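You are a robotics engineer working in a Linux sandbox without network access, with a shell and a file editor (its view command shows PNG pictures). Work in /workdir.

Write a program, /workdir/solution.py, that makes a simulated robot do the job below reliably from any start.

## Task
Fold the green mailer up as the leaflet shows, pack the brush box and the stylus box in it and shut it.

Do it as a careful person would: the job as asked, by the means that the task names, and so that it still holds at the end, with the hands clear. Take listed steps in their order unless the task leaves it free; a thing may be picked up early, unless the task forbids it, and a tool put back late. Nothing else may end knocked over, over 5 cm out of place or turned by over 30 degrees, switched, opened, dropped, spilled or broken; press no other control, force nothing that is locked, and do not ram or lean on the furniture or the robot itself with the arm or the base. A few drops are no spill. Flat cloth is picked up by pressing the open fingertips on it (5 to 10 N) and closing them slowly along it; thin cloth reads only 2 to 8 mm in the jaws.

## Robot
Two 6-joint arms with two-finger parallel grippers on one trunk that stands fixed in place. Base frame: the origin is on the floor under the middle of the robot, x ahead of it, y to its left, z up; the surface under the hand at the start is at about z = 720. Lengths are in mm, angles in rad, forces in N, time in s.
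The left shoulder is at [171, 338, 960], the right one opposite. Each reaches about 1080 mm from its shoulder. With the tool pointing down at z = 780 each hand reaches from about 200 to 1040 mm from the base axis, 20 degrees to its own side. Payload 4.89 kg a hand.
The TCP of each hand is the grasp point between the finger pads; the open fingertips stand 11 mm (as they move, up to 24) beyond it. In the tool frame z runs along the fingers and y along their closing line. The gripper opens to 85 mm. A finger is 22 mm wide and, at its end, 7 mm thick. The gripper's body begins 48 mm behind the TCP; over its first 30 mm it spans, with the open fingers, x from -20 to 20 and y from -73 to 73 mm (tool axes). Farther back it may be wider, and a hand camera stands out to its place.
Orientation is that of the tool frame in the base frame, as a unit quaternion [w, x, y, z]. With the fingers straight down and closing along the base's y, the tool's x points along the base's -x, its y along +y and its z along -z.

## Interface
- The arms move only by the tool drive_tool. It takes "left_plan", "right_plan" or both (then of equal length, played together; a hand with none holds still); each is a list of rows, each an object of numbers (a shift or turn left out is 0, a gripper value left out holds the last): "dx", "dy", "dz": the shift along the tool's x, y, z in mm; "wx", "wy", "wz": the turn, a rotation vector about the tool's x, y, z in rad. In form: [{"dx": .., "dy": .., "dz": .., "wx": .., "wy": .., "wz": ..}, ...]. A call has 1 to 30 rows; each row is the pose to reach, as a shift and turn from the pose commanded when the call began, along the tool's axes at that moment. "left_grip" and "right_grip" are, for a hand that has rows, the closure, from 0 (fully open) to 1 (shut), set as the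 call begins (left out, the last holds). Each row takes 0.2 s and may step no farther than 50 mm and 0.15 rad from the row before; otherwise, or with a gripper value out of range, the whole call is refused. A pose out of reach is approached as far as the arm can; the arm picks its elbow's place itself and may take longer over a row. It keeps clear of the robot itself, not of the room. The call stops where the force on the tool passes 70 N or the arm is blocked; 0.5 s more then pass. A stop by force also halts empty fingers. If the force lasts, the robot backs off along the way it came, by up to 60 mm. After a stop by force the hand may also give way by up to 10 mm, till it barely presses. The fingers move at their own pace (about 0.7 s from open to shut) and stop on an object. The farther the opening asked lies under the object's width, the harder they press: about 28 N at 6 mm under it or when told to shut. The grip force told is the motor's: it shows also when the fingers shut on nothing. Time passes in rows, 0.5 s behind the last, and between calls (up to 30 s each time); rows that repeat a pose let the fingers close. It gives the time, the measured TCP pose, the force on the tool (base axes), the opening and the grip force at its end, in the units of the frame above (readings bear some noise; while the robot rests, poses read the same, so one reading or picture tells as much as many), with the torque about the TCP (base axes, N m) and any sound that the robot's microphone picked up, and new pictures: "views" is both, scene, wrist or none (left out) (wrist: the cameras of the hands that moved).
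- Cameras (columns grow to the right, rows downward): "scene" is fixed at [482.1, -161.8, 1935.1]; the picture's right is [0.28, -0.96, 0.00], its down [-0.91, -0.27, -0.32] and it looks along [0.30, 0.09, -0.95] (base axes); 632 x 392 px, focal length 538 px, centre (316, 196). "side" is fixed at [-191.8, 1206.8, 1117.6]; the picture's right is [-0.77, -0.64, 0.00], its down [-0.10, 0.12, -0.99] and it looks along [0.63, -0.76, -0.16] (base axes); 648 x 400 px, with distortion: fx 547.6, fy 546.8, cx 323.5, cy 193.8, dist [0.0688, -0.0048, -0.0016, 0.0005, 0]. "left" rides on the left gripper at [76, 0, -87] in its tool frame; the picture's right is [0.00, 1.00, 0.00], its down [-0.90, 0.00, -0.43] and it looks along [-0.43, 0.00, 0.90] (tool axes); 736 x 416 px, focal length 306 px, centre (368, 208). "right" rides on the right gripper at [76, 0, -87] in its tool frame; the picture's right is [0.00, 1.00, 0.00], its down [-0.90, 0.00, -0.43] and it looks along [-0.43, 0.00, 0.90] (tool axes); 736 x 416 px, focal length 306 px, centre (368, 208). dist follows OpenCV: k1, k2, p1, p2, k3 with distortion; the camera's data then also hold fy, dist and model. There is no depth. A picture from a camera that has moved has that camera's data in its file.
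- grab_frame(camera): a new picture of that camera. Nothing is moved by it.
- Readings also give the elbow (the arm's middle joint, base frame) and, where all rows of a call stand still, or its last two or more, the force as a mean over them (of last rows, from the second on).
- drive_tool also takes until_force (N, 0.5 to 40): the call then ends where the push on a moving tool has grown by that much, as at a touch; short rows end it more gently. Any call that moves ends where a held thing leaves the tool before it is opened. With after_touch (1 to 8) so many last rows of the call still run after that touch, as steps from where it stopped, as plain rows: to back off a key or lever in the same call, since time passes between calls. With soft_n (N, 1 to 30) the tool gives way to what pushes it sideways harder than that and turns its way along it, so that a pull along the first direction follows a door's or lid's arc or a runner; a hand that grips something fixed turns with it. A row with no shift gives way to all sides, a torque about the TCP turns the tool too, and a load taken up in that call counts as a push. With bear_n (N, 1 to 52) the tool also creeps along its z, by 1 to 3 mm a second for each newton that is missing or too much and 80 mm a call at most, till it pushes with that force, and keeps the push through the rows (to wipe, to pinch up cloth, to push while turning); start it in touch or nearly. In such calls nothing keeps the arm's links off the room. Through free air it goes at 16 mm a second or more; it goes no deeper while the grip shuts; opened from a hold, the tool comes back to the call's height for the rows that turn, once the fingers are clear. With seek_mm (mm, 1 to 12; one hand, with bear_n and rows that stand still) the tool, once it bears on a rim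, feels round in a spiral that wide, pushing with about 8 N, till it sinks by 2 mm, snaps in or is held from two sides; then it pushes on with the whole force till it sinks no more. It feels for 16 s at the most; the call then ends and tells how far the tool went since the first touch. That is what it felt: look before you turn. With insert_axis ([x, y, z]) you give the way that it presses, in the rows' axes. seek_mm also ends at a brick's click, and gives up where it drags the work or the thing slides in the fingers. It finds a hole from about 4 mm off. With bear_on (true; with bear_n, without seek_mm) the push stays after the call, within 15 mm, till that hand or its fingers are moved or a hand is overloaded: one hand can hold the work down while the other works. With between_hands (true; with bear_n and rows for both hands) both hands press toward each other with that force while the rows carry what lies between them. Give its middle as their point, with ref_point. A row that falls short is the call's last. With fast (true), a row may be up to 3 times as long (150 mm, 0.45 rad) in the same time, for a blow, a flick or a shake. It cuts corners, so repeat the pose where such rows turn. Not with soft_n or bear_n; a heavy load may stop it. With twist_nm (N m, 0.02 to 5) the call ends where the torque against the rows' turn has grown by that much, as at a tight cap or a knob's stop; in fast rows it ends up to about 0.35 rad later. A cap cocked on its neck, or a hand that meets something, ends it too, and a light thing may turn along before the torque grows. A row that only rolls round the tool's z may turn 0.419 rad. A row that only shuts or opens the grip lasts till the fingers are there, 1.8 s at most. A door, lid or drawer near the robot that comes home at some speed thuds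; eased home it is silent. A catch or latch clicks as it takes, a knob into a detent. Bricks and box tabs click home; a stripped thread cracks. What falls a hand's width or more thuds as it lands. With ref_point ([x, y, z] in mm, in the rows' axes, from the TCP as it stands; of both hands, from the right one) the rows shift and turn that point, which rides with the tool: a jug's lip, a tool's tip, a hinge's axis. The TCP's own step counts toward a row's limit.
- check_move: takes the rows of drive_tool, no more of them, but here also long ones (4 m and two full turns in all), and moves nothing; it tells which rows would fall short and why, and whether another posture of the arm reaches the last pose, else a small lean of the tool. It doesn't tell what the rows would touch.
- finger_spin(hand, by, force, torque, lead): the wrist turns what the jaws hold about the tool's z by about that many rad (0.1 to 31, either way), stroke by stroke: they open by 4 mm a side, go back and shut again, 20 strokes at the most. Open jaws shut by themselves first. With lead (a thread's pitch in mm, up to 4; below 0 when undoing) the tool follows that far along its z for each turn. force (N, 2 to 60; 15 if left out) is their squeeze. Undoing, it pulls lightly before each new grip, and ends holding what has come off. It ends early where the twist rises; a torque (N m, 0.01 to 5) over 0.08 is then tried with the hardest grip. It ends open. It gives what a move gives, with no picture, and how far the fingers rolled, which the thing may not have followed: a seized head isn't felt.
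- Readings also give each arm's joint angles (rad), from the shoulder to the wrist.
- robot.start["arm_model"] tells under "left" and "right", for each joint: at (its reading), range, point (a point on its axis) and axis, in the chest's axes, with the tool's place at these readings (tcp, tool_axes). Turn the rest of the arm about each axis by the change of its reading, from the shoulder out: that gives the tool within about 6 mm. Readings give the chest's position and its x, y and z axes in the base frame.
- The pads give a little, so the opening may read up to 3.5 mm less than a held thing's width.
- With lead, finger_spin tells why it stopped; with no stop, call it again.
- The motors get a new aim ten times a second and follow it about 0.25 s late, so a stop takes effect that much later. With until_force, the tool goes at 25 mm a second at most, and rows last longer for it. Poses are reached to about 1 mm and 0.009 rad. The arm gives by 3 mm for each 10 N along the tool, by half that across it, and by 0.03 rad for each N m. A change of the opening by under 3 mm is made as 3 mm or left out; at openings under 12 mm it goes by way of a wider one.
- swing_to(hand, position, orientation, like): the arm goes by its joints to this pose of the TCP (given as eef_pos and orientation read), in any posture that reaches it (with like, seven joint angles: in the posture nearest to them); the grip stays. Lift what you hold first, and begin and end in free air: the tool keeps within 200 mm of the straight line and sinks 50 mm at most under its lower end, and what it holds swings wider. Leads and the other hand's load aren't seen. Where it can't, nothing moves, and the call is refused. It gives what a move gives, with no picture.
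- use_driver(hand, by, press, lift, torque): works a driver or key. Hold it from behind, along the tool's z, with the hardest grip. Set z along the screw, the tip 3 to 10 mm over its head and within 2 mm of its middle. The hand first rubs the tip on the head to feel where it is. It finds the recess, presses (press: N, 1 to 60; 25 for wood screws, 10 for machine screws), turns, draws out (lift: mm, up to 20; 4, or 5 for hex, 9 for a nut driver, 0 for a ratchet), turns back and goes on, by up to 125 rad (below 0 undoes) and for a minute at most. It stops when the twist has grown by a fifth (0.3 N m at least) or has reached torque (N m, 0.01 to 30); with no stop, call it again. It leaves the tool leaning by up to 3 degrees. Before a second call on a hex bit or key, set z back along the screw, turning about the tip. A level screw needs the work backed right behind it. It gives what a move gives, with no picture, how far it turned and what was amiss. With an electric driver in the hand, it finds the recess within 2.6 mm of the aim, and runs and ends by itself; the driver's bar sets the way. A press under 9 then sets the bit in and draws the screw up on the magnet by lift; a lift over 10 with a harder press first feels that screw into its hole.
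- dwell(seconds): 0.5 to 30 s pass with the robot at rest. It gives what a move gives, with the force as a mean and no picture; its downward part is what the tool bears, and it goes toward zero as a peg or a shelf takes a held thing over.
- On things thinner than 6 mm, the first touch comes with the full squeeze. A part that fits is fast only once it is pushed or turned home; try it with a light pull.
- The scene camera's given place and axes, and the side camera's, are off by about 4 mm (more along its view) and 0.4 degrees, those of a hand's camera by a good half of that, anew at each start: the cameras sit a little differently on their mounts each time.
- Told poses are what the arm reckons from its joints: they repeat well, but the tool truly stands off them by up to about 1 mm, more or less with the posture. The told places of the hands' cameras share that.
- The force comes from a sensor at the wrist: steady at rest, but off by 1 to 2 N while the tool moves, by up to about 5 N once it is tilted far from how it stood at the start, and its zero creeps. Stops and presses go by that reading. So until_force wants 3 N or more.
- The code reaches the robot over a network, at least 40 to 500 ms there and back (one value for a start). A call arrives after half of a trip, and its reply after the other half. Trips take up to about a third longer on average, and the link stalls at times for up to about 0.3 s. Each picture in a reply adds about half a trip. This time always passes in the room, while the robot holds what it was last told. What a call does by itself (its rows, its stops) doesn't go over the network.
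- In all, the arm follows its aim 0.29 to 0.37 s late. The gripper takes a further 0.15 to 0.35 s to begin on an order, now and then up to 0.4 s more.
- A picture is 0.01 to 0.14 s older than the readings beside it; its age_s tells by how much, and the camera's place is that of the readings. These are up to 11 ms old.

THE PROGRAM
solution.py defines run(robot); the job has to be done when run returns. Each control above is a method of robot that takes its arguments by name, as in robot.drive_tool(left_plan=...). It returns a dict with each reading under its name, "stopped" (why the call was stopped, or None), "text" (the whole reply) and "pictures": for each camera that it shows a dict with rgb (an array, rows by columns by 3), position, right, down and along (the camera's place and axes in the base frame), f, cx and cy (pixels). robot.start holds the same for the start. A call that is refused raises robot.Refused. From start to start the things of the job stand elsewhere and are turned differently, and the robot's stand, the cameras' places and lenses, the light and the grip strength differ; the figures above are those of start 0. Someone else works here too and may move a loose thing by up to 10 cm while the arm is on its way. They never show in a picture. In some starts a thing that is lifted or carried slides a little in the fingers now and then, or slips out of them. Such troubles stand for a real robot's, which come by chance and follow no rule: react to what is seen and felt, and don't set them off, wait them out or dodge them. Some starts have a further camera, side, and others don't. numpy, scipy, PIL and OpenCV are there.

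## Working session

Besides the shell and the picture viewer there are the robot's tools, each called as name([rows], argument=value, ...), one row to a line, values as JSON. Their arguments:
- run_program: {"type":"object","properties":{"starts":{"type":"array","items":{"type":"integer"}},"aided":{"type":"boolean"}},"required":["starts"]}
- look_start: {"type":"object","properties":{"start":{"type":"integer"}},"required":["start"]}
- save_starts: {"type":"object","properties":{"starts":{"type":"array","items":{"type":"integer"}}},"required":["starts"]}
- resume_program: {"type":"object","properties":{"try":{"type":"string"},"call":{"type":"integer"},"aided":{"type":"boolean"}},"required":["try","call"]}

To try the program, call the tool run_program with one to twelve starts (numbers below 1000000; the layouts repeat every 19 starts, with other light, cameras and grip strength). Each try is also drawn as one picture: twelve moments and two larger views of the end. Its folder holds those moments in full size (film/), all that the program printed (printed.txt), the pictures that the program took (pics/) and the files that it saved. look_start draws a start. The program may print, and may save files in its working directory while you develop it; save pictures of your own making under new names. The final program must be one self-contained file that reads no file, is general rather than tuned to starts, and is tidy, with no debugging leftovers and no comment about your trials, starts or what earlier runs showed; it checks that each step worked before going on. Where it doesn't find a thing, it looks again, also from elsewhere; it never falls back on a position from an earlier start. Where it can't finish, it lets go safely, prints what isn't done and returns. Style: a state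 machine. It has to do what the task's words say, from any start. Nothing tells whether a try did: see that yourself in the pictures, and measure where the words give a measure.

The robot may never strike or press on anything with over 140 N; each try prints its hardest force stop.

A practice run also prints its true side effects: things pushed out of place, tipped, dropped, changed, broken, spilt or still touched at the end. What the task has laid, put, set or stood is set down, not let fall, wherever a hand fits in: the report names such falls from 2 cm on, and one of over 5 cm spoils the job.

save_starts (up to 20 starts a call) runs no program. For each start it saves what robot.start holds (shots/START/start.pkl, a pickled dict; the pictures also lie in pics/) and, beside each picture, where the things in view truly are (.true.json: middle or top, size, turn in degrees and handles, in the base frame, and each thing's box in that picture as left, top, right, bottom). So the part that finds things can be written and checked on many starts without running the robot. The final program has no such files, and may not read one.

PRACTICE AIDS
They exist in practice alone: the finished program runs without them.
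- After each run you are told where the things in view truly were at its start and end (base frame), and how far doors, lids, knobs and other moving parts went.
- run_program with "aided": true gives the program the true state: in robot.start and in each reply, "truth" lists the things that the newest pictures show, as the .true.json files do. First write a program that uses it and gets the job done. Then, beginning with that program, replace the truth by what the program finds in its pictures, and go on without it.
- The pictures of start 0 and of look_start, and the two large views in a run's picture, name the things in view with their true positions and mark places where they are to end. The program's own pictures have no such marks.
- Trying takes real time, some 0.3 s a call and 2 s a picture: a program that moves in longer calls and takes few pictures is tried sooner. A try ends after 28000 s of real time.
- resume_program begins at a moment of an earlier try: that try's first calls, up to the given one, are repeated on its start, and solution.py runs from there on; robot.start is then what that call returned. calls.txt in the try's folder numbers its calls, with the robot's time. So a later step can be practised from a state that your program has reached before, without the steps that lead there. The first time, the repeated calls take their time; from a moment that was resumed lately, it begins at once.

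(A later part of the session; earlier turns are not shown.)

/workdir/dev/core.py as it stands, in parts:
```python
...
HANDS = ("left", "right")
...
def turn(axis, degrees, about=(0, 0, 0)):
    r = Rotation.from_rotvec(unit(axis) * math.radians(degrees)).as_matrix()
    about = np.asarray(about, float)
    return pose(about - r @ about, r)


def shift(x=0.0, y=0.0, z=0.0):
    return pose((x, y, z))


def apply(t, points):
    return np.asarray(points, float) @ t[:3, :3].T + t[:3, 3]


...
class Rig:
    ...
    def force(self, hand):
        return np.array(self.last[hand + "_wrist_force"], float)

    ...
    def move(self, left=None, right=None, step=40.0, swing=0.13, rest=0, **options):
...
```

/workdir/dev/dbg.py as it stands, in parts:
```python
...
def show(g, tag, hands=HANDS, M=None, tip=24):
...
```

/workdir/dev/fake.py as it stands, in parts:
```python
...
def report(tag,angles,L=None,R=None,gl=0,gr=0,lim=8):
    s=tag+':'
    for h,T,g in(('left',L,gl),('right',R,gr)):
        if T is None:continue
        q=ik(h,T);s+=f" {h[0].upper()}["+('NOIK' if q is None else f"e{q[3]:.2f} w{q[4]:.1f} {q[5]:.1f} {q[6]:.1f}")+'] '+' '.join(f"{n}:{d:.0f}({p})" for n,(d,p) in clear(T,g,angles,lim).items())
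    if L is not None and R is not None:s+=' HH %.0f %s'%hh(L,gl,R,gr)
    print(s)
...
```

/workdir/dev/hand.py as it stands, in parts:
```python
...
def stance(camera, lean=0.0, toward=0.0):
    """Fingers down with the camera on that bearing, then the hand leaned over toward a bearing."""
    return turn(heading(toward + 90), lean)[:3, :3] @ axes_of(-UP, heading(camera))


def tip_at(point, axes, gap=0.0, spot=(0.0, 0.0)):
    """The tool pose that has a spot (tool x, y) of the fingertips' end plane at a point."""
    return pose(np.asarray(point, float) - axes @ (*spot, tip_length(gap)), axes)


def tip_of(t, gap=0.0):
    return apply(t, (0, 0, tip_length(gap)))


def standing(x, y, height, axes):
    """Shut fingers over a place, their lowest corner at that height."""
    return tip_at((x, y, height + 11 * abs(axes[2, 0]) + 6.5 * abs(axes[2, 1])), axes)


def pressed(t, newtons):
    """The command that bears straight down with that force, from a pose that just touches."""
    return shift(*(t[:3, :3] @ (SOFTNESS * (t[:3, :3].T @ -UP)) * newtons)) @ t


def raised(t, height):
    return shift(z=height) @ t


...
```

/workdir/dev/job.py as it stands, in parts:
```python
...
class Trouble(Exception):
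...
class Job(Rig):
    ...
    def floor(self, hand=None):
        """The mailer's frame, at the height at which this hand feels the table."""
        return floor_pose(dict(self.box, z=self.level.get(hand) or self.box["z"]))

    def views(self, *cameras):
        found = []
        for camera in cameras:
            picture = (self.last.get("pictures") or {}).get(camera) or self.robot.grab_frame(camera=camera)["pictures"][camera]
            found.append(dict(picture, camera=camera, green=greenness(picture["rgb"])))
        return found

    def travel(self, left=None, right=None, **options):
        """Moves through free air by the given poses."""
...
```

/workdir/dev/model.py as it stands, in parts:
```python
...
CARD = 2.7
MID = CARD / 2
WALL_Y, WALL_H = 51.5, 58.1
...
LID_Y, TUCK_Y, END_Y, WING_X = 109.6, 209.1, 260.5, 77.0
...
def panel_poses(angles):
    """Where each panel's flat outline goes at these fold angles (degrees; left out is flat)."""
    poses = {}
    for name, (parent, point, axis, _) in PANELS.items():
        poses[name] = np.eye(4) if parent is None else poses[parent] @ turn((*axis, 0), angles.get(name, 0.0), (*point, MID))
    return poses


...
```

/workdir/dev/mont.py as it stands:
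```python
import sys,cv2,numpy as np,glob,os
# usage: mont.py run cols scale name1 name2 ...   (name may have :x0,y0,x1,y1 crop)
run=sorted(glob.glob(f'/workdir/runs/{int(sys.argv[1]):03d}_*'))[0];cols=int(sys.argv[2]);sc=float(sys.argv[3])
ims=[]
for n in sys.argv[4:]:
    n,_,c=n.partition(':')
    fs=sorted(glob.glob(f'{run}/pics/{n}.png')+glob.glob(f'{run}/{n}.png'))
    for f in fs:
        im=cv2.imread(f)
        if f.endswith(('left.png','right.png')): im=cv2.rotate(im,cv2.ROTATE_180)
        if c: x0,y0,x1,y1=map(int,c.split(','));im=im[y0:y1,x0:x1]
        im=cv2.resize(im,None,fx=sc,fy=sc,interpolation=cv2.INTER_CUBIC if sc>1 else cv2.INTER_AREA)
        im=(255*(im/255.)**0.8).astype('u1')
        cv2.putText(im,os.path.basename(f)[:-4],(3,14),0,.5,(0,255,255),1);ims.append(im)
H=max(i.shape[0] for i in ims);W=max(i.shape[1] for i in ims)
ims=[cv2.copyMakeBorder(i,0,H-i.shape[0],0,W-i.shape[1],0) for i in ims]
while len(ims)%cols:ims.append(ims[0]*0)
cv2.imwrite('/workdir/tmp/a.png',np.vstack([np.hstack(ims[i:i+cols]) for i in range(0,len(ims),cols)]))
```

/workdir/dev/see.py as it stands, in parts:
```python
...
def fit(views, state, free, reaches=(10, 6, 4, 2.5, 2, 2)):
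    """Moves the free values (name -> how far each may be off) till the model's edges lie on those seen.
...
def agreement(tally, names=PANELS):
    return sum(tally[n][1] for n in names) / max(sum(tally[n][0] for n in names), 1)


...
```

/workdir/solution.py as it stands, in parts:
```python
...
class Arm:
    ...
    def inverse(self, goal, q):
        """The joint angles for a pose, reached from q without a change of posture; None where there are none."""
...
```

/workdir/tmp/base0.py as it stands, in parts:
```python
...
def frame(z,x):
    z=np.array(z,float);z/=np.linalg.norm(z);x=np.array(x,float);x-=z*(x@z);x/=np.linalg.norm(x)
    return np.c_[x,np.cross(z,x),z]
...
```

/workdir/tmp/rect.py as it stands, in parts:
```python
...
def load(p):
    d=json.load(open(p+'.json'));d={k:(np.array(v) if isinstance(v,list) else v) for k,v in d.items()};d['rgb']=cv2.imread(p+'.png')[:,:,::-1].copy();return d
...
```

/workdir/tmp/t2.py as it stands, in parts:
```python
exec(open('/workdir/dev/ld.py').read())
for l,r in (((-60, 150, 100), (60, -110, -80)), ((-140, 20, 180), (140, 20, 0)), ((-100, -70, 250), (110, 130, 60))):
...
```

View /workdir/start0/pics/000_scene.png

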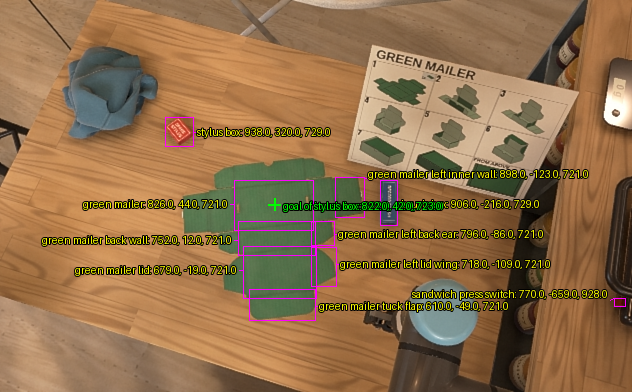

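```bash
cd /workdir; ls runs runs/009_start7 runs/009_start3; cat runs/009_start3/printed.txt; cat runs/009_start7/printed.txt; cat runs/009_start7/calls.txt; cat dev/e2.py
```

```text
runs:
002_start0
003_start7
004_start7
005_start7
006_start7
007_start7
008_start7
009_start3
009_start7

runs/009_start3:
calls.txt
film
film.png
pics
printed.txt
solution.py

runs/009_start7:
calls.txt
film
film.png
pics
printed.txt
solution.py
hover 0.576171875 {'x': 872.0455796761222, 'y': -28.196367716003174, 'z': 720.0, 'yaw': 100.21824808110813}
[13] caged: L p[786.1 104.4 720. ] f[-0.6 -0.2  0.7] g0.0 R p[ 957.8 -160.9  720.4] f[ 0.5 -0.8  2.1] g0.0
[21] moved: L p[862.9  34.9 722.8] f[-2.6  3.2  8.6] g0.0 R p[567.4 -74.2 722.9] f[ 0.7 -2.2  7.9] g0.0
Traceback (most recent call last):
  File "solution.py", line 636, in run
    while not g.shift_blank(): pass
              ~~~~~~~~~~~~~^^
  File "solution.py", line 569, in shift_blank
    self.travel(**{h: [raised(self.aim[h], max(0, 830 - tip_of(self.aim[h])[2])), self.cage_pose(h, self.floor(), corners[h], 8, 110)] for h in HANDS},
                                                                                  ~~~~~~~~~~~~~~^^^^^^^^^^^^^^^^^^^^^^^^^^^^^^^^^^^^^
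  File "solution.py", line 546, in cage_pose
    return self.within_reach(hand, lambda lean, toward: standing(x, y, (self.level[hand] or TABLE) + height, stance(camera, lean, toward)))
           ~~~~~~~~~~~~~~~~~^^^^^^^^^^^^^^^^^^^^^^^^^^^^^^^^^^^^^^^^^^^^^^^^^^^^^^^^^^^^^^^^^^^^^^^^^^^^^^^^^^^^^^^^^^^^^^^^^^^^^^^^^^^^^^^
  File "solution.py", line 530, in within_reach
    raise Trouble("a place is out of the %s hand's reach" % hand)
<run_path>.Trouble: a place is out of the right hand's reach
hover 0.5477386934673367 {'x': 826.6915912624996, 'y': -0.26960495231205284, 'z': 720.0, 'yaw': 90.18180833904773}
[14] caged: L p[765.  145.5 719.8] f[-1.  -0.7  1.2] g0.0 R p[ 887.6 -145.8  719. ] f[-0.3 -0.1 -0.1] g0.0
[23] moved: L p[863.2  33.4 719.8] f[-0.3  0.1  0.5] g0.0 R p[565.9 -73.3 719.4] f[ 0.8 -2.3  3.1] g0.0
hover 0.4832 {'x': 709.2332361770511, 'y': -18.29669563358712, 'z': 720.0, 'yaw': -2.924792186575285}
[35] caged: L p[566.5  50.1 719.7] f[-1.   0.7  2.5] g0.0 R p[851.4 -87.1 719. ] f[ 0.7 -0.6 -0.1] g0.0
[39] moved: L p[646.6 134.8 719.8] f[ 0.7 -0.1  0.1] g0.0 R p[ 713.6 -174.6  719.1] f[ 2.2 -0.2  2.4] g0.0
[44] cal: L p[767.9 115.4 839.8] f[-0.5  0.  -0.4] g0.0 R p[ 624.4 -131.8  840.1] f[ 0.8  0.2 -0.2] g0.0
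      M[685, -15, 722] yaw-53 t0 F=-0 B=-0 lfe=0 rfe=0 lbe=0 lo=-0 ro=-0 rt=0 lid=0 tuck=0 lw=0 rw=0
[47] cal: L p[615.2 105.9 839.8] f[ 0.4 -0.6 -0.2] g0.0 R p[ 776.7 -123.7  840.2] f[ 0.  -0.1 -0.1] g0.0
      M[685, -15, 722] yaw-53 t0 B=-0 lfe=0 rfe=0 lbe=0 rbe=0 lo=-0 ro=-0 lt=0 rt=0 li=0 ri=0 lw=0
[50] cal: L p[565.4  21.1 840. ] f[ 0.2 -0.5  0. ] g0.0 R p[849.3 -35.  840. ] f[ 0.1 -0.1 -0.1] g0.0
      M[685, -15, 722] yaw-53 t0 F=-0 B=-0 lfe=0 rbe=0 lo=-0 ro=-0 lt=0 rt=0 li=0 ri=0 lid=0 rw=0
cal 0.6350762527233116 {'x': 685.4862578271486, 'y': -16.230726206025818, 'z': 719.3300561234905, 'yaw': -53.32965788178791, ('left', 0): -1.0716477614943503, ('left', 1): 1.4801905773745654, ('left', 2): 0.9887168999821563, ('left', 3): 0.006442579906732443, ('left', 4): -0.23626624877194546, ('left', 5): 0.1288094819870497, ('right', 0): 0.9211636623880454, ('right', 1): -2.5646943976234726, ('right', 2): -1.4797459255153467, ('right', 3): -0.08954939963259087, ('right', 4): -0.13216789568779036, ('right', 5): -0.06322762828200622}
{'left': np.float64(719.7768891414953), 'right': np.float64(718.8832231054857)}
1 5.5 s drive_tool
2 7.1 s drive_tool
3 9.4 s drive_tool
4 11.9 s drive_tool
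5 13.5 s drive_tool
6 20.2 s drive_tool
7 23.4 s drive_tool
8 24.9 s drive_tool
9 31.1 s drive_tool
10 32.8 s drive_tool
11 34.6 s drive_tool
12 39.0 s drive_tool
13 40.5 s drive_tool
14 43.6 s drive_tool
15 46.9 s drive_tool
16 50.1 s drive_tool
def run(robot):
    g = Rig(robot)
    M = shift(743,-3,719.2) @ turn(UP,87)
    lift = lambda y,z,t=0: M @ tip([28,y,z], lean(t,-90), (0,-1,0))
    H=g.aim['left']
    def at(a):
        t=math.radians(a)
        z=min(58*math.sin(t)-8, 45)
        if a<=90: return lift(-51.5-58*math.cos(t)-1.35*math.sin(t)-11,max(z,10))
        return lift(-51.5-1.35/math.sin(t)+(z-1.35)*math.tan(t-math.pi/2)-11,z)
    last=25
    for a in (45,70,90,110,130):
        g.move(left=H,right=[at(b) for b in range(last,a+1,5)],rest=1,views='wrist'); show(g,f'fold {a}',['right'],M=M)
        p=g.aim['right']
        g.move(left=H,right=[at(b) for b in range(a,max(a-45,15),-5)],rest=1,views='wrist'); show(g,f'back',['right'],M=M)
        last=max(a-40,20)
    g.last=robot.dwell(seconds=20)
    g.move(left=H,right=g.aim['right'],views='wrist'); show(g,f'wait',['right'],M=M)
```

```bash
cd /workdir; ls tmp runs/002_start0/pics | head -60; python3 -c "
import json
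for t in json.load(open('shots/0/pics/000_scene.true.json')): print(json.dumps(t)[:420])
" 2>&1 | head -30
```

```text
runs/002_start0/pics:
000_left.json
000_left.png
000_right.json
000_right.png
000_scene.json
000_scene.png
000_side.json
000_side.png
001_right.json
001_right.png
002_right.json
002_right.png
003_right.json
003_right.png
005_right.json
005_right.png
006_right.json
006_right.png
009_right.json
009_right.png
010_right.json
010_right.png
011_right.json
011_right.png
013_right.json
013_right.png
014_right.json
014_right.png
015_right.json
015_right.png

tmp:
a.png
b.png
base0.py
bp.py
c.png
col.py
edge.py
m.py
m2.py
ov0.png
ov1.png
ov2.png
ov3.png
r2.py
rect.py
t1.py
t2.py
"time_s"
"things"
```

```bash
cd /workdir; python3 -c "
import json
for t in json.load(open('shots/0/pics/000_scene.true.json'))['things']: print(json.dumps(t)[:330])
" 2>&1 | head -30; python3 dev/mont.py 2 3 0.6 '001_right' '002_right' '003_right' '005_right' '006_right' '009_right'
```

```text
{"name": "green mailer", "centre": [826.0, 44.0, 721.0], "size": [176.0, 103.0, 3.0], "yaw": 113.0, "tilt": 0, "foot_top_z": [720.0, 723.0], "box": [234, 180, 313, 230]}
{"name": "brush box", "centre": [906.0, -216.0, 729.0], "size": [105.0, 36.0, 18.0], "yaw": -166.0, "tilt": 0, "foot_top_z": [720.0, 738.0], "box": [380, 180, 397, 225]}
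{"name": "green mailer inside", "top": [822.0, 42.0, 723.0], "size": [132.0, 76.0], "yaw": 113.0}
{"name": "stylus box", "centre": [938.0, 320.0, 729.0], "size": [55.0, 42.0, 18.0], "yaw": -123.0, "tilt": 0, "foot_top_z": [720.0, 738.0], "box": [165, 117, 193, 146]}
{"name": "green mailer left lid wing", "centre": [718.0, -109.0, 721.0], "handles": [[716.0, -132.0, 721.0]], "moves": "turns", "axis": [-0.92, -0.4, 0.0], "pivot": [711.0, -89.0, 721.0], "now": 0.0, "shut_open": [90.0, 0.0], "box": [311, 247, 336, 286]}
{"name": "green mailer tuck flap", "centre": [610.0, -49.0, 721.0], "handles": [[594.0, -56.0, 721.0]], "moves": "turns", "axis": [-0.4, 0.92, 0.0], "pivot": [634.0, -39.0, 721.0], "now": -0.0, "shut_open": [90.0, 0.0], "box": [249, 289, 315, 320]}
{"name": "green mailer lid", "centre": [679.0, -19.0, 721.0], "moves": "turns", "axis": [-0.4, 0.92, 0.0], "pivot": [725.0, 0.0, 721.0], "now": -0.0, "shut_open": [90.0, 0.0], "box": [243, 246, 316, 298]}
{"name": "green mailer left back ear", "centre": [796.0, -86.0, 721.0], "handles": [[806.0, -100.0, 721.0]], "moves": "turns", "axis": [-0.92, -0.4, 0.0], "pivot": [785.0, -66.0, 721.0], "now": 0.0, "shut_open": [90.0, 0.0], "box": [311, 221, 334, 245]}
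{"name": "sandwich press switch", "centre": [770.0, -659.0, 928.0], "handles": [[770.0, -657.0, 921.0]], "moves": "turns", "axis": [-1.0, 0.0, 0.0], "pivot": [770.0, -661.0, 928.0], "now": -7.0, "shut_open": [-7.0, 7.0], "box": [614, 298, 625, 306]}
{"name": "green mailer back wall", "centre": [752.0, 12.0, 721.0], "moves": "turns", "axis": [-0.4, 0.92, 0.0], "pivot": [778.0, 23.0, 721.0], "now": -0.0, "shut_open": [90.0, 0.0], "box": [238, 221, 315, 255]}
{"name": "green mailer left inner wall", "centre": [898.0, -123.0, 721.0], "handles": [[906.0, -142.0, 721.0]], "moves": "turns", "axis": [-0.92, -0.4, 0.0], "pivot": [886.0, -97.0, 721.0], "now": -0.0, "shut_open": [90.0, 0.0], "box": [335, 177, 364, 217]}
```

View /workdir/tmp/a.png

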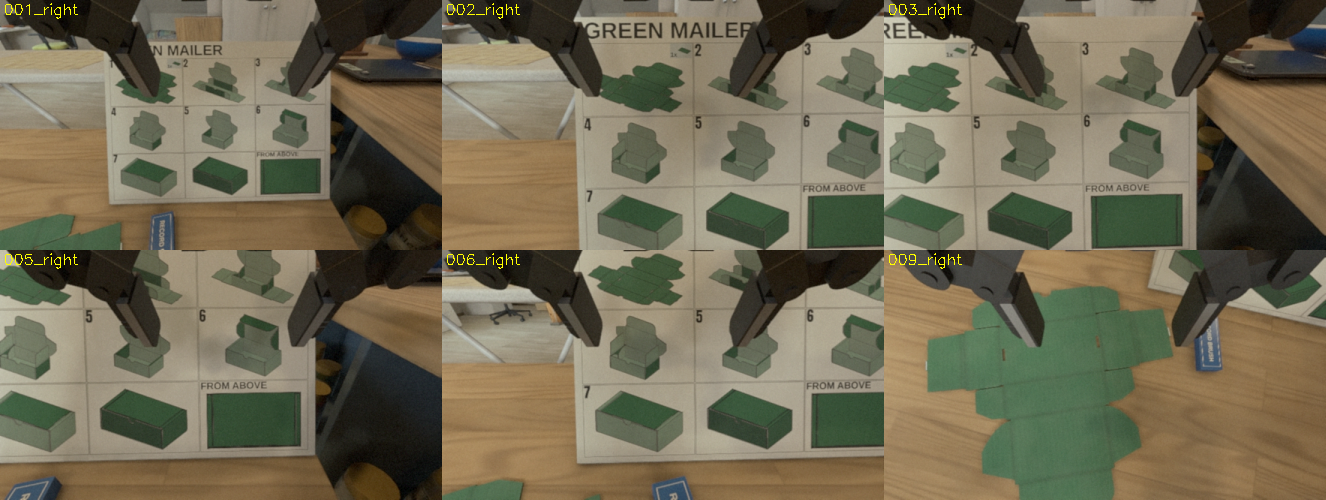

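```bash
cd /workdir/dev; cat > fold.py <<'EOF'

    # ------------------------------------------------------------ folding

    def go(self, **ways):
        """travel(), with poses in the mailer's frame."""
        return self.travel(**self.framed(ways))

    def work(self, **ways):
        """move(), with poses in the mailer's frame."""
        return self.move(**self.framed(ways))

    def framed(self, ways):
        return {k: self.floor(k) @ np.asarray(v).reshape(-1, 4, 4) if k in HANDS else v for k, v in ways.items()}

    def local(self, hand):
        return np.linalg.inv(self.floor(hand)) @ self.aim[hand]

    def press(self, hand, t, newtons=25.0):
        """Sets the fingertips down at a touching pose and bears on it with that force."""
        self.work(**{hand: raised(t, 6)}, rest=2)
        idle = self.force(hand)[2]
        self.work(**{hand: [t, pressed(t, newtons)]}, step=5, rest=2)
        for _ in range(3):
            missing = newtons - (self.force(hand)[2] - idle)
            if abs(missing) < 0.25 * newtons:
                return
            self.move(**{hand: pressed(self.aim[hand], min(missing, 12.0))}, step=5, rest=2)
        raise Trouble("the %s hand finds nothing firm to hold down" % hand)

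    def measure(self, cameras, **free):
        self.box, tally = fit(self.views(*cameras), self.box, {k.replace("_", " "): v for k, v in free.items()}, (14, 10, 6, 4, 2.5, 2))
        return tally
EOF
cat > paths.py <<'EOF'


# ---------------------------------------------------------------- fingertip paths, in the mailer's frame

def on_panel(name, angles, x, y, z=0.0):
    """Where a point of the flat blank is at these fold angles; z is 0 on the outside and CARD on the inside."""
    return apply(panel_poses(angles)[name], (x, y, z))


def lid_lift():
    """Shut fingers lift the tuck flap's edge by friction, get under it and slide down to the back wall."""
    way = [tip_at((0, END_Y + play, -0.5), stance(90), spot=(-11, 0)) for play in (7, -3.5)]
    for angle in (1, 2, 4, 6, 9, 12, 15, 18, 21, 24):
        share = np.clip((angle - 4) / 16, 0, 1)
        edge = on_panel("tuck", dict(back=angle, lid=0.8 * angle, tuck=0.33 * angle), 0, END_Y - 3.5, MID)
        way.append(tip_at(edge, stance(90, 45 * share, 90), spot=(-11, 0)) @ shift(z=1.8 + 12 * share))
    for angle, y in ((30, 221), (40, 181), (52, 151), (65, 121)):
        bend = 42 * (y - LID_Y) / (y - WALL_Y)
        way.append(tip_at(on_panel("lid", dict(back=angle, lid=bend), 0, y), stance(90, 45, 90), spot=(-11, 0)))
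    return way


def wall_push(name, angle):
    """The fingertips on the outside of the front or back wall, standing at that angle."""
    s = 1 if name == "back" else -1
    return tip_at(on_panel(name, {name: angle}, 0 if s > 0 else 28, s * (WALL_Y + 47)), stance(90 * s, 45, 90 * s), spot=(-11, 0))
EOF
cat > mk.sh <<'EOF'
#!/bin/sh
cd /workdir/dev; cat core.py model.py see.py arm.py hand.py paths.py job.py fold.py dbg.py $1 > ../solution.py; python3 -m py_compile ../solution.py
EOF
cat > ld.py <<'EOF'
import os
exec(''.join(open(f'/workdir/dev/{n}.py').read() for n in('core','model','see','arm','hand','paths','job','fold','dbg','fake')))
EOF
cat > /workdir/tmp/t3.py <<'EOF'
exec(open('/workdir/dev/ld.py').read())
H=standing(0,-24,CARD,stance(0,48,-90))
W=lid_lift()
for i,w in enumerate(W):
    print(tip_of(w),end=' ');report(str(i),{},w,None,lim=-5)
for a in (75,90,110,125,132):
    report(str(a),dict(back=a),wall_push('back',a),H,lim=12)
EOF
python3 /workdir/tmp/t3.py
```

```text
[  0.  278.5  -0.5] 0: L[e0.58 w1.8 1.6 -2.4] 
[  0.  268.   -0.5] 1: L[e0.63 w1.9 1.6 -2.4] 
[  0.  267.9   5.5] 2: L[e0.63 w1.9 1.6 -2.4] 
[  0.  267.6  11.4] 3: L[e0.63 w1.8 1.6 -2.4] 
[  0.  266.5  23.2] 4: L[e0.63 w1.8 1.6 -2.4] 
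[  0.  264.4  32.3] 5: L[e0.49 w1.7 1.5 -2.4] 
[  0.  259.   45.9] 6: L[e0.07 w1.3 1.4 -2.4] 
[  0.  251.2  59.3] 7: L[NOIK] 
[ -0.  241.2  72.6] 8: L[NOIK] 
[ -0.  229.   85.8] 9: L[NOIK] 
[ -0.  216.4  99.3] 10: L[NOIK] 
[ -0.  205.2 112.8] 11: L[NOIK] 
[  0.  170.4 116. ] 12: L[NOIK] 
[  0.  137.2  94. ] 13: L[NOIK] 
[  0.  110.8  77.7] 14: L[NOIK] 
[ 0.  88.7 56.6] 15: L[e0.37 w1.1 1.0 -2.5] 
75: L[e0.50 w1.2 1.0 -2.5] back:0(pad) lid:6(pad) R[e1.98 w3.7 1.3 -1.8] table:3(pad) floor:0(back+pad) front:9(back) HH 90 pad/back
90: L[e0.57 w1.2 1.0 -2.5] back:0(pad) lid:8(pad) R[e1.98 w3.7 1.3 -1.8] table:3(pad) floor:0(back+pad) front:9(back) HH 79 pad/back
110: L[e0.65 w1.3 1.0 -2.5] back:0(pad) lid:10(pad) R[e1.98 w3.7 1.3 -1.8] table:3(pad) floor:0(back+pad) front:9(back) HH 63 pad/back
125: L[e0.70 w1.3 1.0 -2.5] back:0(pad) lid:11(pad) R[e1.98 w3.7 1.3 -1.8] table:3(pad) floor:0(back+pad) front:9(back) HH 50 pad/back
132: L[e0.72 w1.3 1.0 -2.5] back:0(pad) lid:11(pad) R[e1.98 w3.7 1.3 -1.8] table:3(pad) floor:0(back+pad) front:9(back) lid:0(link) tuck:3(link) HH 45 pad/back
```

```bash
cd /workdir/dev; cat > paths.py <<'EOF'


# ---------------------------------------------------------------- fingertip paths, in the mailer's frame

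PUSH_X = {"back": -20.0, "front": 28.0}


def on_panel(name, angles, x, y, z=0.0):
    """Where a point of the flat blank is at these fold angles; z is 0 on the outside and CARD on the inside."""
    return apply(panel_poses(angles)[name], (x, y, z))


def ramp(share):
    """The left hand's stance behind the lid: leaning away from it, and sideways toward its own shoulder."""
    return turn((1, 0, 0), -45 * share)[:3, :3] @ stance(90, 30 * share, 180)


def lid_lift():
    """Shut fingers lift the tuck flap's edge by friction, get under it and slide down to the back wall."""
    x = PUSH_X["back"]
    way = [tip_at((x, END_Y + play, -0.5), ramp(0), spot=(-11, 0)) for play in (7, -3.5)]
    for angle in (1, 2, 4, 6, 9, 12, 15, 18, 21, 24):
        share = np.clip((angle - 4) / 16, 0, 1)
        edge = on_panel("tuck", dict(back=angle, lid=0.8 * angle, tuck=0.33 * angle), x, END_Y - 3.5, MID)
        way.append(tip_at(edge, ramp(share), spot=(-11, 0)) @ shift(z=1.8 + 14 * share))
    for angle, y in ((30, 221), (40, 181), (52, 151), (65, 121)):
        bend = 42 * (y - LID_Y) / (y - WALL_Y)
        way.append(tip_at(on_panel("lid", dict(back=angle, lid=bend), x, y), ramp(1), spot=(-11, 0)))
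    return way


def wall_push(name, angle):
    """The fingertips on the outside of the front or back wall, standing at that angle."""
    s = 1 if name == "back" else -1
    return tip_at(on_panel(name, {name: angle}, PUSH_X[name], s * (WALL_Y + 47)), ramp(1) if s > 0 else stance(-90, 20, -90), spot=(-11, 0))
EOF
sed -i 's/standing(0,-24/standing(-20,-24/' /workdir/tmp/t3.py; python3 /workdir/tmp/t3.py
```

```text
[-20.  278.5  -0.5] 0: L[e0.70 w1.9 1.6 -2.4] 
[-20.  268.   -0.5] 1: L[e0.75 w1.9 1.6 -2.4] 
[-20.  267.9   5.5] 2: L[e0.74 w1.9 1.6 -2.4] 
[-20.  267.6  11.4] 3: L[e0.74 w1.9 1.6 -2.4] 
[-20.  266.5  23.2] 4: L[e0.74 w1.9 1.6 -2.4] 
[-19.8 264.3  32.1] 5: L[e0.73 w1.8 1.5 -2.4] 
[-19.  258.9  45.3] 6: L[e0.71 w1.8 1.3 -2.4] 
[-17.7 251.   58.7] 7: L[e0.70 w1.7 1.1 -2.5] 
[-16.  240.9  72.1] 8: L[e0.71 w1.6 1.0 -2.5] 
[-13.8 228.8  85.6] 9: L[e0.75 w1.6 0.8 -2.5] 
[-12.1 216.5  99.4] 10: L[e0.80 w1.5 0.7 -2.5] 
[-12.1 205.3 112.9] 11: L[e0.85 w1.5 0.7 -2.5] 
[-20.  170.4 116. ] 12: L[e1.02 w1.6 0.7 -2.5] 
[-20.  137.2  94. ] 13: L[e1.15 w1.8 0.7 -2.5] 
[-20.  110.8  77.7] 14: L[e1.24 w1.9 0.7 -2.4] 
[-20.   88.7  56.6] 15: L[e1.31 w2.0 0.7 -2.4] 
75: L[e1.35 w2.0 0.7 -2.4] back:0(pad) lid:4(block) tuck:7(block) left wing:1(block) R[e1.98 w3.7 1.4 -1.8] table:3(pad) floor:0(back+pad) front:9(back) HH 87 pad/back
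90: L[e1.38 w2.1 0.7 -2.4] back:0(pad) lid:8(pad) R[e1.98 w3.7 1.4 -1.8] table:3(pad) floor:0(back+pad) front:9(back) HH 76 pad/back
110: L[e1.42 w2.1 0.7 -2.3] back:0(back+pad) lid:10(pad) R[e1.98 w3.7 1.4 -1.8] table:3(pad) floor:0(back+pad) front:9(back) HH 60 pad/back
125: L[e1.45 w2.1 0.7 -2.3] back:0(back+pad) lid:11(pad) R[e1.98 w3.7 1.4 -1.8] table:3(pad) floor:0(back+pad) front:9(back) HH 48 pad/back
132: L[e1.46 w2.2 0.7 -2.3] back:0(back+pad) lid:11(pad) R[e1.98 w3.7 1.4 -1.8] table:3(pad) floor:0(back+pad) front:9(back) lid:0(link) tuck:3(link) HH 43 pad/back
```

```bash
cd /workdir/dev; cat > st7.py <<'EOF'
def resumed7(robot):
    model = MODEL7
    g = Job(robot, model)
    g.box = {'x': 685.49, 'y': -16.23, 'z': 719.33, 'yaw': -53.33}
    for c, e in (('left', (-1.07,1.48,0.99,0.006,-0.236,0.129)), ('right', (0.92,-2.56,-1.48,-0.09,-0.132,-0.063))):
        g.box.update({(c, i): v for i, v in enumerate(e)})
    g.level = {'left': 719.78, 'right': 718.88}
    return g
def ang(g):
    return " ".join(f"{k}={v:.1f}" for k, v in g.box.items() if isinstance(k, str) and k != 'z')
def sh(g, tag, hands=HANDS):
    show(g, tag, hands, g.floor())
EOF
python3 - <<'EOF' >> st7.py
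import pickle
S=pickle.load(open('/workdir/shots/7/start.pkl','rb'))
print("MODEL7 =",repr(S['arm_model']))
EOF
cat > e4.py <<'EOF'
def run(robot):
    print('arm_model' in robot.start)
    g = resumed7(robot)
    H = standing(-20, -24, CARD, stance(0, 48, -90))
    W = lid_lift()
    g.go(left=[raised(W[0], 100), raised(W[0], 8)], right=[raised(H, 100), raised(H, 20)])
    g.press('right', H); sh(g, 'hold')
    g.work(left=W[:2], step=4, rest=2, views='both'); sh(g, 'push')
    g.work(left=W[2:6], step=4, rest=1, views='both'); sh(g, 'lift')
    g.work(left=W[6:12], step=10, rest=1, views='both'); sh(g, 'lean')
    g.work(left=W[12:], step=14, rest=1, views='both'); sh(g, 'slide')
    g.work(left=[wall_push('back', a) for a in range(75, 121, 5)], step=8, rest=1, views='both'); sh(g, 'over')
    g.work(left=[wall_push('back', a) for a in range(115, 64, -10)], rest=2, views='both'); sh(g, 'back')
    g.box.update(back=82)
    t = g.measure(('left',), back=10, lid=8, tuck=8); print(ang(g), agreement(t))
EOF
cat > mk.sh <<'EOF'
#!/bin/sh
cd /workdir/dev; cat core.py model.py see.py arm.py hand.py paths.py job.py fold.py dbg.py st7.py $1 > ../solution.py; python3 -m py_compile ../solution.py
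EOF
./mk.sh e4.py
```

```text
(no output)
```

resume_program(try="009_start7", call=16, aided=true)

```text
start 7: the program crashed; ended at 50 s after 0 calls; force stops 0; side effects: none; picture: runs/010_start7/film.png
truly, at the start (base frame, mm): green mailer middle [826.0, -2.0, 721.0], turned 91.0 degrees; brush box middle [947.0, -244.0, 729.0], turned 63.0 degrees; green mailer inside top [822.0, -2.0, 723.0], turned 91.0 degrees; stylus box middle [931.0, 276.0, 729.0], turned -68.0 degrees; green mailer left lid wing middle [667.0, -102.0, 721.0], turned to 0.0 degrees (shut 90.0, open 0.0); green mailer left inner wall middle [828.0, -183.0, 721.0], turned to -0.0 degrees (shut 90.0, open 0.0); green mailer left back ear middle [748.0, -110.0, 721.0], turned to 0.0 degrees (shut 90.0, open 0.0); green mailer left wall top middle [827.0, -152.0, 721.0], turned to -0.0 degrees (shut 90.0, open 0.0); green mailer left outer wall middle [827.0, -119.0, 721.0], turned to -0.0 degrees (shut 90.0, open 0.0); green mailer right lid wing middle [665.0, 94.0, 721.0], turned to 0.0 degrees (shut 90.0, open 0.0); green mailer right inner wall middle [823.0, 180.0, 721.0], turned to -0.0 degrees (shut 90.0, open 0.0); green mailer lid middle [666.0, -4.0, 721.0], turned to -0.0 degrees (shut 90.0, open 0.0); green mailer right back ear middle [745.0, 105.0, 721.0], turned to 0.0 degrees (shut 90.0, open 0.0); green mailer tuck flap middle [591.0, -5.0, 721.0], turned to -0.0 degrees (shut 90.0, open 0.0); green mailer right wall top middle [824.0, 148.0, 721.0], turned to -0.0 degrees (shut 90.0, open 0.0); green mailer back wall middle [745.0, -3.0, 721.0], turned to -0.0 degrees (shut 90.0, open 0.0)
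truly, at the end (base frame, mm): green mailer middle [685.0, -15.0, 722.0], turned -53.0 degrees; brush box middle [947.0, -244.0, 729.0], turned 63.0 degrees; green mailer inside top [689.0, -13.0, 723.0], turned -53.0 degrees; stylus box middle [931.0, 276.0, 729.0], turned -68.0 degrees; green mailer left front ear middle [558.0, 23.0, 722.0], turned to 0.0 degrees (shut 90.0, open 0.0); green mailer right back ear middle [813.0, -54.0, 722.0], turned to 0.2 degrees (shut 90.0, open 0.0); green mailer right lid wing middle [872.0, 2.0, 722.0], turned to 0.0 degrees (shut 90.0, open 0.0); green mailer left outer wall middle [615.0, 78.0, 722.0], turned to -0.0 degrees (shut 90.0, open 0.0); green mailer left wall top middle [595.0, 104.0, 722.0], turned to 0.0 degrees (shut 90.0, open 0.0); green mailer front wall middle [621.0, -64.0, 722.0], turned to -0.0 degrees (shut 90.0, open 0.0); green mailer left inner wall middle [576.0, 129.0, 722.0], turned to 0.0 degrees (shut 90.0, open 0.0); green mailer right outer wall middle [756.0, -109.0, 722.0], turned to -0.0 degrees (shut 90.0, open 0.0); green mailer back wall middle [750.0, 33.0, 722.0], turned to -0.0 degrees (shut 90.0, open 0.0); green mailer lid middle [813.0, 80.0, 721.0], turned to 0.0 degrees (shut 90.0, open 0.0); green mailer right wall top middle [776.0, -135.0, 722.0], turned to 0.1 degrees (shut 90.0, open 0.0); green mailer right inner wall middle [795.0, -160.0, 722.0], turned to 0.0 degrees (shut 90.0, open 0.0)
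truly, parts that move: green mailer left lid wing turns from 90 (shut) to 0 (open) degrees: 0 at the start, 0 to 0 on the way, 0 at the end; green mailer left inner wall turns from 90 (shut) to 0 (open) degrees: -0 at the start, -0 to -0 on the way, 0 at the end; green mailer left back ear turns from 90 (shut) to 0 (open) degrees: 0 at the start, 0 to 0.1 on the way, 0.1 at the end; green mailer left wall top turns from 90 (shut) to 0 (open) degrees: -0 at the start, -0 to -0 on the way, 0 at the end; green mailer left outer wall turns from 90 (shut) to 0 (open) degrees: -0 at the start, -0 to -0 on the way, -0 at the end; green mailer right lid wing turns from 90 (shut) to 0 (open) degrees: 0 at the start, 0 to 0 on the way, 0 at the end; green mailer right inner wall turns from 90 (shut) to 0 (open) degrees: -0 at the start, -0 to -0 on the way, 0 at the end; green mailer lid turns from 90 (shut) to 0 (open) degrees: -0 at the start, -0 to -0 on the way, 0 at the end
True
Traceback (most recent call last):
  File "solution.py", line 716, in run
    g.go(left=[raised(W[0], 100), raised(W[0], 8)], right=[raised(H, 100), raised(H, 20)])
    ~~~~^^^^^^^^^^^^^^^^^^^^^^^^^^^^^^^^^^^^^^^^^^^^^^^^^^^^^^^^^^^^^^^^^^^^^^^^^^^^^^^^^^
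  File "solution.py", line 639, in go
    return self.travel(**self.framed(ways))
           ~~~~~~~~~~~^^^^^^^^^^^^^^^^^^^^^
  File "solution.py", line 548, in travel
    ways[hand] = [passage(hand, a, b) for a, b in zip(goals, goals[1:])]
                  ~~~~~~~^^^^^^^^^^^^
  File "solution.py", line 469, in passage
    ends = split(a), split(b)
                     ~~~~~^^^
  File "solution.py", line 464, in split
    tilt = np.cross(-UP, t[:3, 2])
ValueError: incompatible dimensions for cross product
(dimension must be 2 or 3)
```

```bash
cd /workdir/dev; python3 - <<'EOF'
s=open('fold.py').read()
s=s.replace("return {k: self.floor(k) @ np.asarray(v).reshape(-1, 4, 4) if k in HANDS else v for k, v in ways.items()}","return {k: list(self.floor(k) @ np.reshape(v, (-1, 4, 4))) if k in HANDS else v for k, v in ways.items()}")
open('fold.py','w').write(s)
s=open('st7.py').read()
s=s[:s.index('MODEL7 =')].replace("model = MODEL7","model = robot.start['arm_model']")
open('st7.py','w').write(s)
EOF
cat > dry.py <<'EOF'
# kinematic dry run of solution.py: catches code errors, row limits and unreachable rows
import sys,pickle,runpy,numpy as np,io,contextlib
from scipy.spatial.transform import Rotation as R
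ns=runpy.run_path('/workdir/solution.py')
S=pickle.load(open(f'/workdir/shots/{sys.argv[1] if len(sys.argv)>1 else 7}/start.pkl','rb'))
class Dry:
    class Refused(Exception):pass
    def __init__(s):
        s.start=S;s.r=dict(S);s.t=0;s.n=0
        s.arms={h:ns['Arm'](S['arm_model'][h],np.array(S['chest position'])) for h in('left','right')}
        s.q={h:np.array(S[h+'_joint angles']) for h in s.arms}
        s.T={h:ns['pose'](S[h+'_eef_pos'],R.from_quat(np.roll(S[h+'_orientation'],-1)).as_matrix()) for h in s.arms}
    def out(s,**k):
        r=dict(s.r,time_s=s.t,stopped=None,text='',pictures={});r.update(k)
        for h,T in s.T.items():
            r[h+'_eef_pos']=list(T[:3,3]);r[h+'_orientation']=list(np.roll(R.from_matrix(T[:3,:3]).as_quat(),1));r[h+'_joint angles']=list(s.q[h])
            low=ns['apply'](T,ns['gripper_parts'](r[h+'_finger_gap'])[0])[:,2].min()
            r[h+'_wrist_force']=[0,0,max(0,722-low)*4]
        return r
    def drive_tool(s,**k):
        s.n+=1;n=0
        for h in s.T:
            rows=k.get(h+'_plan')
            if not rows:continue
            assert 1<=len(rows)<=30 and n in(0,len(rows));n=len(rows);a=s.T[h];p=a;bad=0
            if h+'_grip' in k:assert 0<=k[h+'_grip']<=1;s.r[h+'_finger_gap']=85*(1-k[h+'_grip'])
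            for w in rows:
                b=a@ns['pose']([w.get(x,0) for x in('dx','dy','dz')],R.from_rotvec([w.get(x,0) for x in('wx','wy','wz')]).as_matrix())
                assert np.linalg.norm(b[:3,3]-p[:3,3])<=50 and np.linalg.norm(ns['rotvec'](p,b))<=.15
                q=s.arms[h].inverse(b,s.q[h]);p=b
                if q is None:bad+=1
                else:s.q[h]=q
            if bad:sys.stderr.write(f'call {s.n} {h}: {bad}/{n} rows out of reach, end {p[:3,3].round()} q {s.q[h].round(1)}\n')
            s.T[h]=p
        s.t+=.2*n+.9
        return s.out(stopped='touch' if 'until_force' in k else None)
    def grab_frame(s,camera):return s.out(pictures={camera:S['pictures'][camera]})
    def dwell(s,seconds):s.t+=seconds;return s.out()
d=Dry()
with contextlib.redirect_stdout(sys.stdout if len(sys.argv)>2 else io.StringIO()):ns['run'](d)
print('dry ok',d.n,'calls',round(d.t),'s')
EOF
./mk.sh e4.py; python3 dry.py
```

```text
dry ok 10 calls 30 s
```

resume_program(try="009_start7", call=16, aided=true)

```text
start 7: the program ran to its end; ended at 79 s after 10 calls; force stops 0; side effects: post box back is still touched; post box is still touched; picture: runs/011_start7/film.png
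truly, at the start (base frame, mm): green mailer middle [826.0, -2.0, 721.0], turned 91.0 degrees; brush box middle [947.0, -244.0, 729.0], turned 63.0 degrees; green mailer inside top [822.0, -2.0, 723.0], turned 91.0 degrees; stylus box middle [931.0, 276.0, 729.0], turned -68.0 degrees; green mailer left lid wing middle [667.0, -102.0, 721.0], turned to 0.0 degrees (shut 90.0, open 0.0); green mailer left inner wall middle [828.0, -183.0, 721.0], turned to -0.0 degrees (shut 90.0, open 0.0); green mailer left back ear middle [748.0, -110.0, 721.0], turned to 0.0 degrees (shut 90.0, open 0.0); green mailer left wall top middle [827.0, -152.0, 721.0], turned to -0.0 degrees (shut 90.0, open 0.0); green mailer left outer wall middle [827.0, -119.0, 721.0], turned to -0.0 degrees (shut 90.0, open 0.0); green mailer right lid wing middle [665.0, 94.0, 721.0], turned to 0.0 degrees (shut 90.0, open 0.0); green mailer right inner wall middle [823.0, 180.0, 721.0], turned to -0.0 degrees (shut 90.0, open 0.0); green mailer lid middle [666.0, -4.0, 721.0], turned to -0.0 degrees (shut 90.0, open 0.0); green mailer right back ear middle [745.0, 105.0, 721.0], turned to 0.0 degrees (shut 90.0, open 0.0); green mailer tuck flap middle [591.0, -5.0, 721.0], turned to -0.0 degrees (shut 90.0, open 0.0); green mailer right wall top middle [824.0, 148.0, 721.0], turned to -0.0 degrees (shut 90.0, open 0.0); green mailer back wall middle [745.0, -3.0, 721.0], turned to -0.0 degrees (shut 90.0, open 0.0)
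truly, at the end (base frame, mm): green mailer middle [687.0, -15.0, 721.0], turned -53.0 degrees; brush box middle [947.0, -244.0, 729.0], turned 63.0 degrees; green mailer inside top [690.0, -13.0, 723.0], turned -53.0 degrees; stylus box middle [931.0, 276.0, 729.0], turned -68.0 degrees; green mailer front wall middle [622.0, -63.0, 722.0], turned to 0.0 degrees (shut 90.0, open 0.0); green mailer back wall middle [737.0, 23.0, 748.0], turned to 67.2 degrees (shut 90.0, open 0.0); green mailer lid middle [757.0, 38.0, 823.0], turned to 6.9 degrees (shut 90.0, open 0.0); green mailer left back ear middle [672.0, 108.0, 747.0], turned to 0.1 degrees (shut 90.0, open 0.0); green mailer left lid wing middle [698.0, 116.0, 823.0], turned to 0.0 degrees (shut 90.0, open 0.0); green mailer left front ear middle [559.0, 24.0, 722.0], turned to 0.0 degrees (shut 90.0, open 0.0); green mailer left outer wall middle [616.0, 79.0, 722.0], turned to 0.0 degrees (shut 90.0, open 0.0); green mailer tuck flap middle [773.0, 50.0, 895.0], turned to 1.3 degrees (shut 90.0, open 0.0); green mailer right front ear middle [688.0, -148.0, 722.0], turned to 0.0 degrees (shut 90.0, open 0.0); green mailer left wall top middle [597.0, 105.0, 722.0], turned to 0.0 degrees (shut 90.0, open 0.0); green mailer right lid wing middle [816.0, -41.0, 823.0], turned to 0.0 degrees (shut 90.0, open 0.0); green mailer right outer wall middle [757.0, -109.0, 722.0], turned to 0.1 degrees (shut 90.0, open 0.0)
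truly, parts that move: green mailer left lid wing turns from 90 (shut) to 0 (open) degrees: 0 at the start, 0 to 0 on the way, 0 at the end; green mailer left inner wall turns from 90 (shut) to 0 (open) degrees: -0 at the start, -0 to -0 on the way, 0 at the end; green mailer left back ear turns from 90 (shut) to 0 (open) degrees: 0 at the start, 0 to 0.1 on the way, 0.1 at the end; green mailer left wall top turns from 90 (shut) to 0 (open) degrees: -0 at the start, -0 to -0 on the way, 0 at the end; green mailer left outer wall turns from 90 (shut) to 0 (open) degrees: -0 at the start, -0 to -0 on the way, 0 at the end; green mailer right lid wing turns from 90 (shut) to 0 (open) degrees: 0 at the start, 0 to 0 on the way, 0 at the end; green mailer right inner wall turns from 90 (shut) to 0 (open) degrees: -0 at the start, -0 to -0 on the way, 0 at the end; green mailer lid turns from 90 (shut) to 0 (open) degrees: -0 at the start, -0 to 20.2 on the way, 6.9 at the end
True
[61] hold: L p[-20.9 277.9   6.9] f[ 0.  -0.3 -0.1] g0.0 R p[-19.4 -22.3   6.7] f[ 1.3 -8.3 18.4] g0.0
[63] push: L p[-21.3 273.4   0.6] f[ 2.3 14.1  0.9] g0.0 R p[-19.4 -22.3   6.7] f[ 1.6 -8.9 18.7] g0.0
      M[687, -15, 721] yaw-53 t0 F=0 B=-0 lfe=0 rfe=0 lbe=0 lo=0 ro=0 lt=0 lid=0 tuck=-0 lw=0 rw=0
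[66] lift: L p[-21.5 269.8  32.9] f[-0.1 12.6  1.2] g0.0 R p[-19.5 -22.4   6.7] f[ 1.7 -9.4 18.8] g0.0
      M[686, -15, 721] yaw-53 t0 F=0 B=3 lfe=0 rfe=0 lbe=0 lo=0 ro=0 lt=0 li=0 lid=8 tuck=3 lw=0
[69] lean: L p[-13.  205.6 112.2] f[-2.9  4.1  0.3] g0.0 R p[-19.5 -22.    6.7] f[ 1.3 -7.6 18.5] g0.0
      M[686, -15, 721] yaw-53 t0 F=0 B=25 lfe=0 rfe=0 lbe=0 lo=0 ro=0 lt=0 lid=20 tuck=4 lw=0 rw=0
[73] slide: L p[-20.7  89.1  57.2] f[-2.4  5.2  2.4] g0.0 R p[-19.5 -21.9   6.7] f[ 1.1 -7.7 18.3] g0.0
      M[686, -15, 721] yaw-53 t0 F=0 B=66 lfe=0 rfe=0 lbe=0 lo=0 ro=0 lt=0 lid=9 tuck=1 lw=0 rw=0
[76] over: L p[-21.1  37.3  35.3] f[-2.6  4.8  2.4] g0.0 R p[-19.5 -21.9   6.7] f[ 1.1 -7.2 18.1] g0.0
      M[686, -15, 721] yaw-53 t0 F=0 B=123 lfe=0 rfe=0 lbe=0 rbe=0 lo=0 lt=0 lid=7 tuck=1 lw=0 rw=0
[79] back: L p[-20.8  80.3  35.2] f[-2.9  1.5  1. ] g0.0 R p[-19.6 -22.    6.5] f[ 1.2 -6.8 18.1] g0.0
      M[687, -15, 721] yaw-53 t0 F=0 B=67 lfe=0 rfe=0 lbe=0 lo=0 ro=0 lt=0 lid=7 tuck=1 lw=0 rw=0
x=685.5 y=-16.2 yaw=-53.3 back=68.8 lid=2.6 tuck=0.0 0.8152173913043478
```

```bash
cd /workdir/dev; tail -3 ../runs/011_start7/calls.txt; cat > e4.py <<'EOF'
def run(robot):
    g = resumed7(robot)
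    g.work(left=[wall_push('back', a) for a in (60,55,50)], rest=2, views='both'); sh(g, 'back50', ['left'])
    g.last=robot.dwell(seconds=15)
    g.work(left=wall_push('back', 45), rest=2, views='both'); sh(g, 'back45', ['left'])
    for a in (70,80,90,100,110,120,130):
        g.work(left=[wall_push('back', b) for b in (a-10,a-5,a)], step=8, rest=3); sh(g, f'to {a}', ['left'])
    g.last=robot.dwell(seconds=10); sh(g,'dwell',['left'])
    g.work(left=wall_push('back', 130), rest=2, views='both'); sh(g, 'at', ['left'])
    g.work(left=[wall_push('back', a) for a in range(120, 49, -10)], rest=2, views='both'); sh(g, 'back', ['left'])
EOF
./mk.sh e4.py; python3 dry.py
```

```text
24 72.8 s drive_tool
25 76.4 s drive_tool
26 78.9 s drive_tool
dry ok 11 calls 51 s
```

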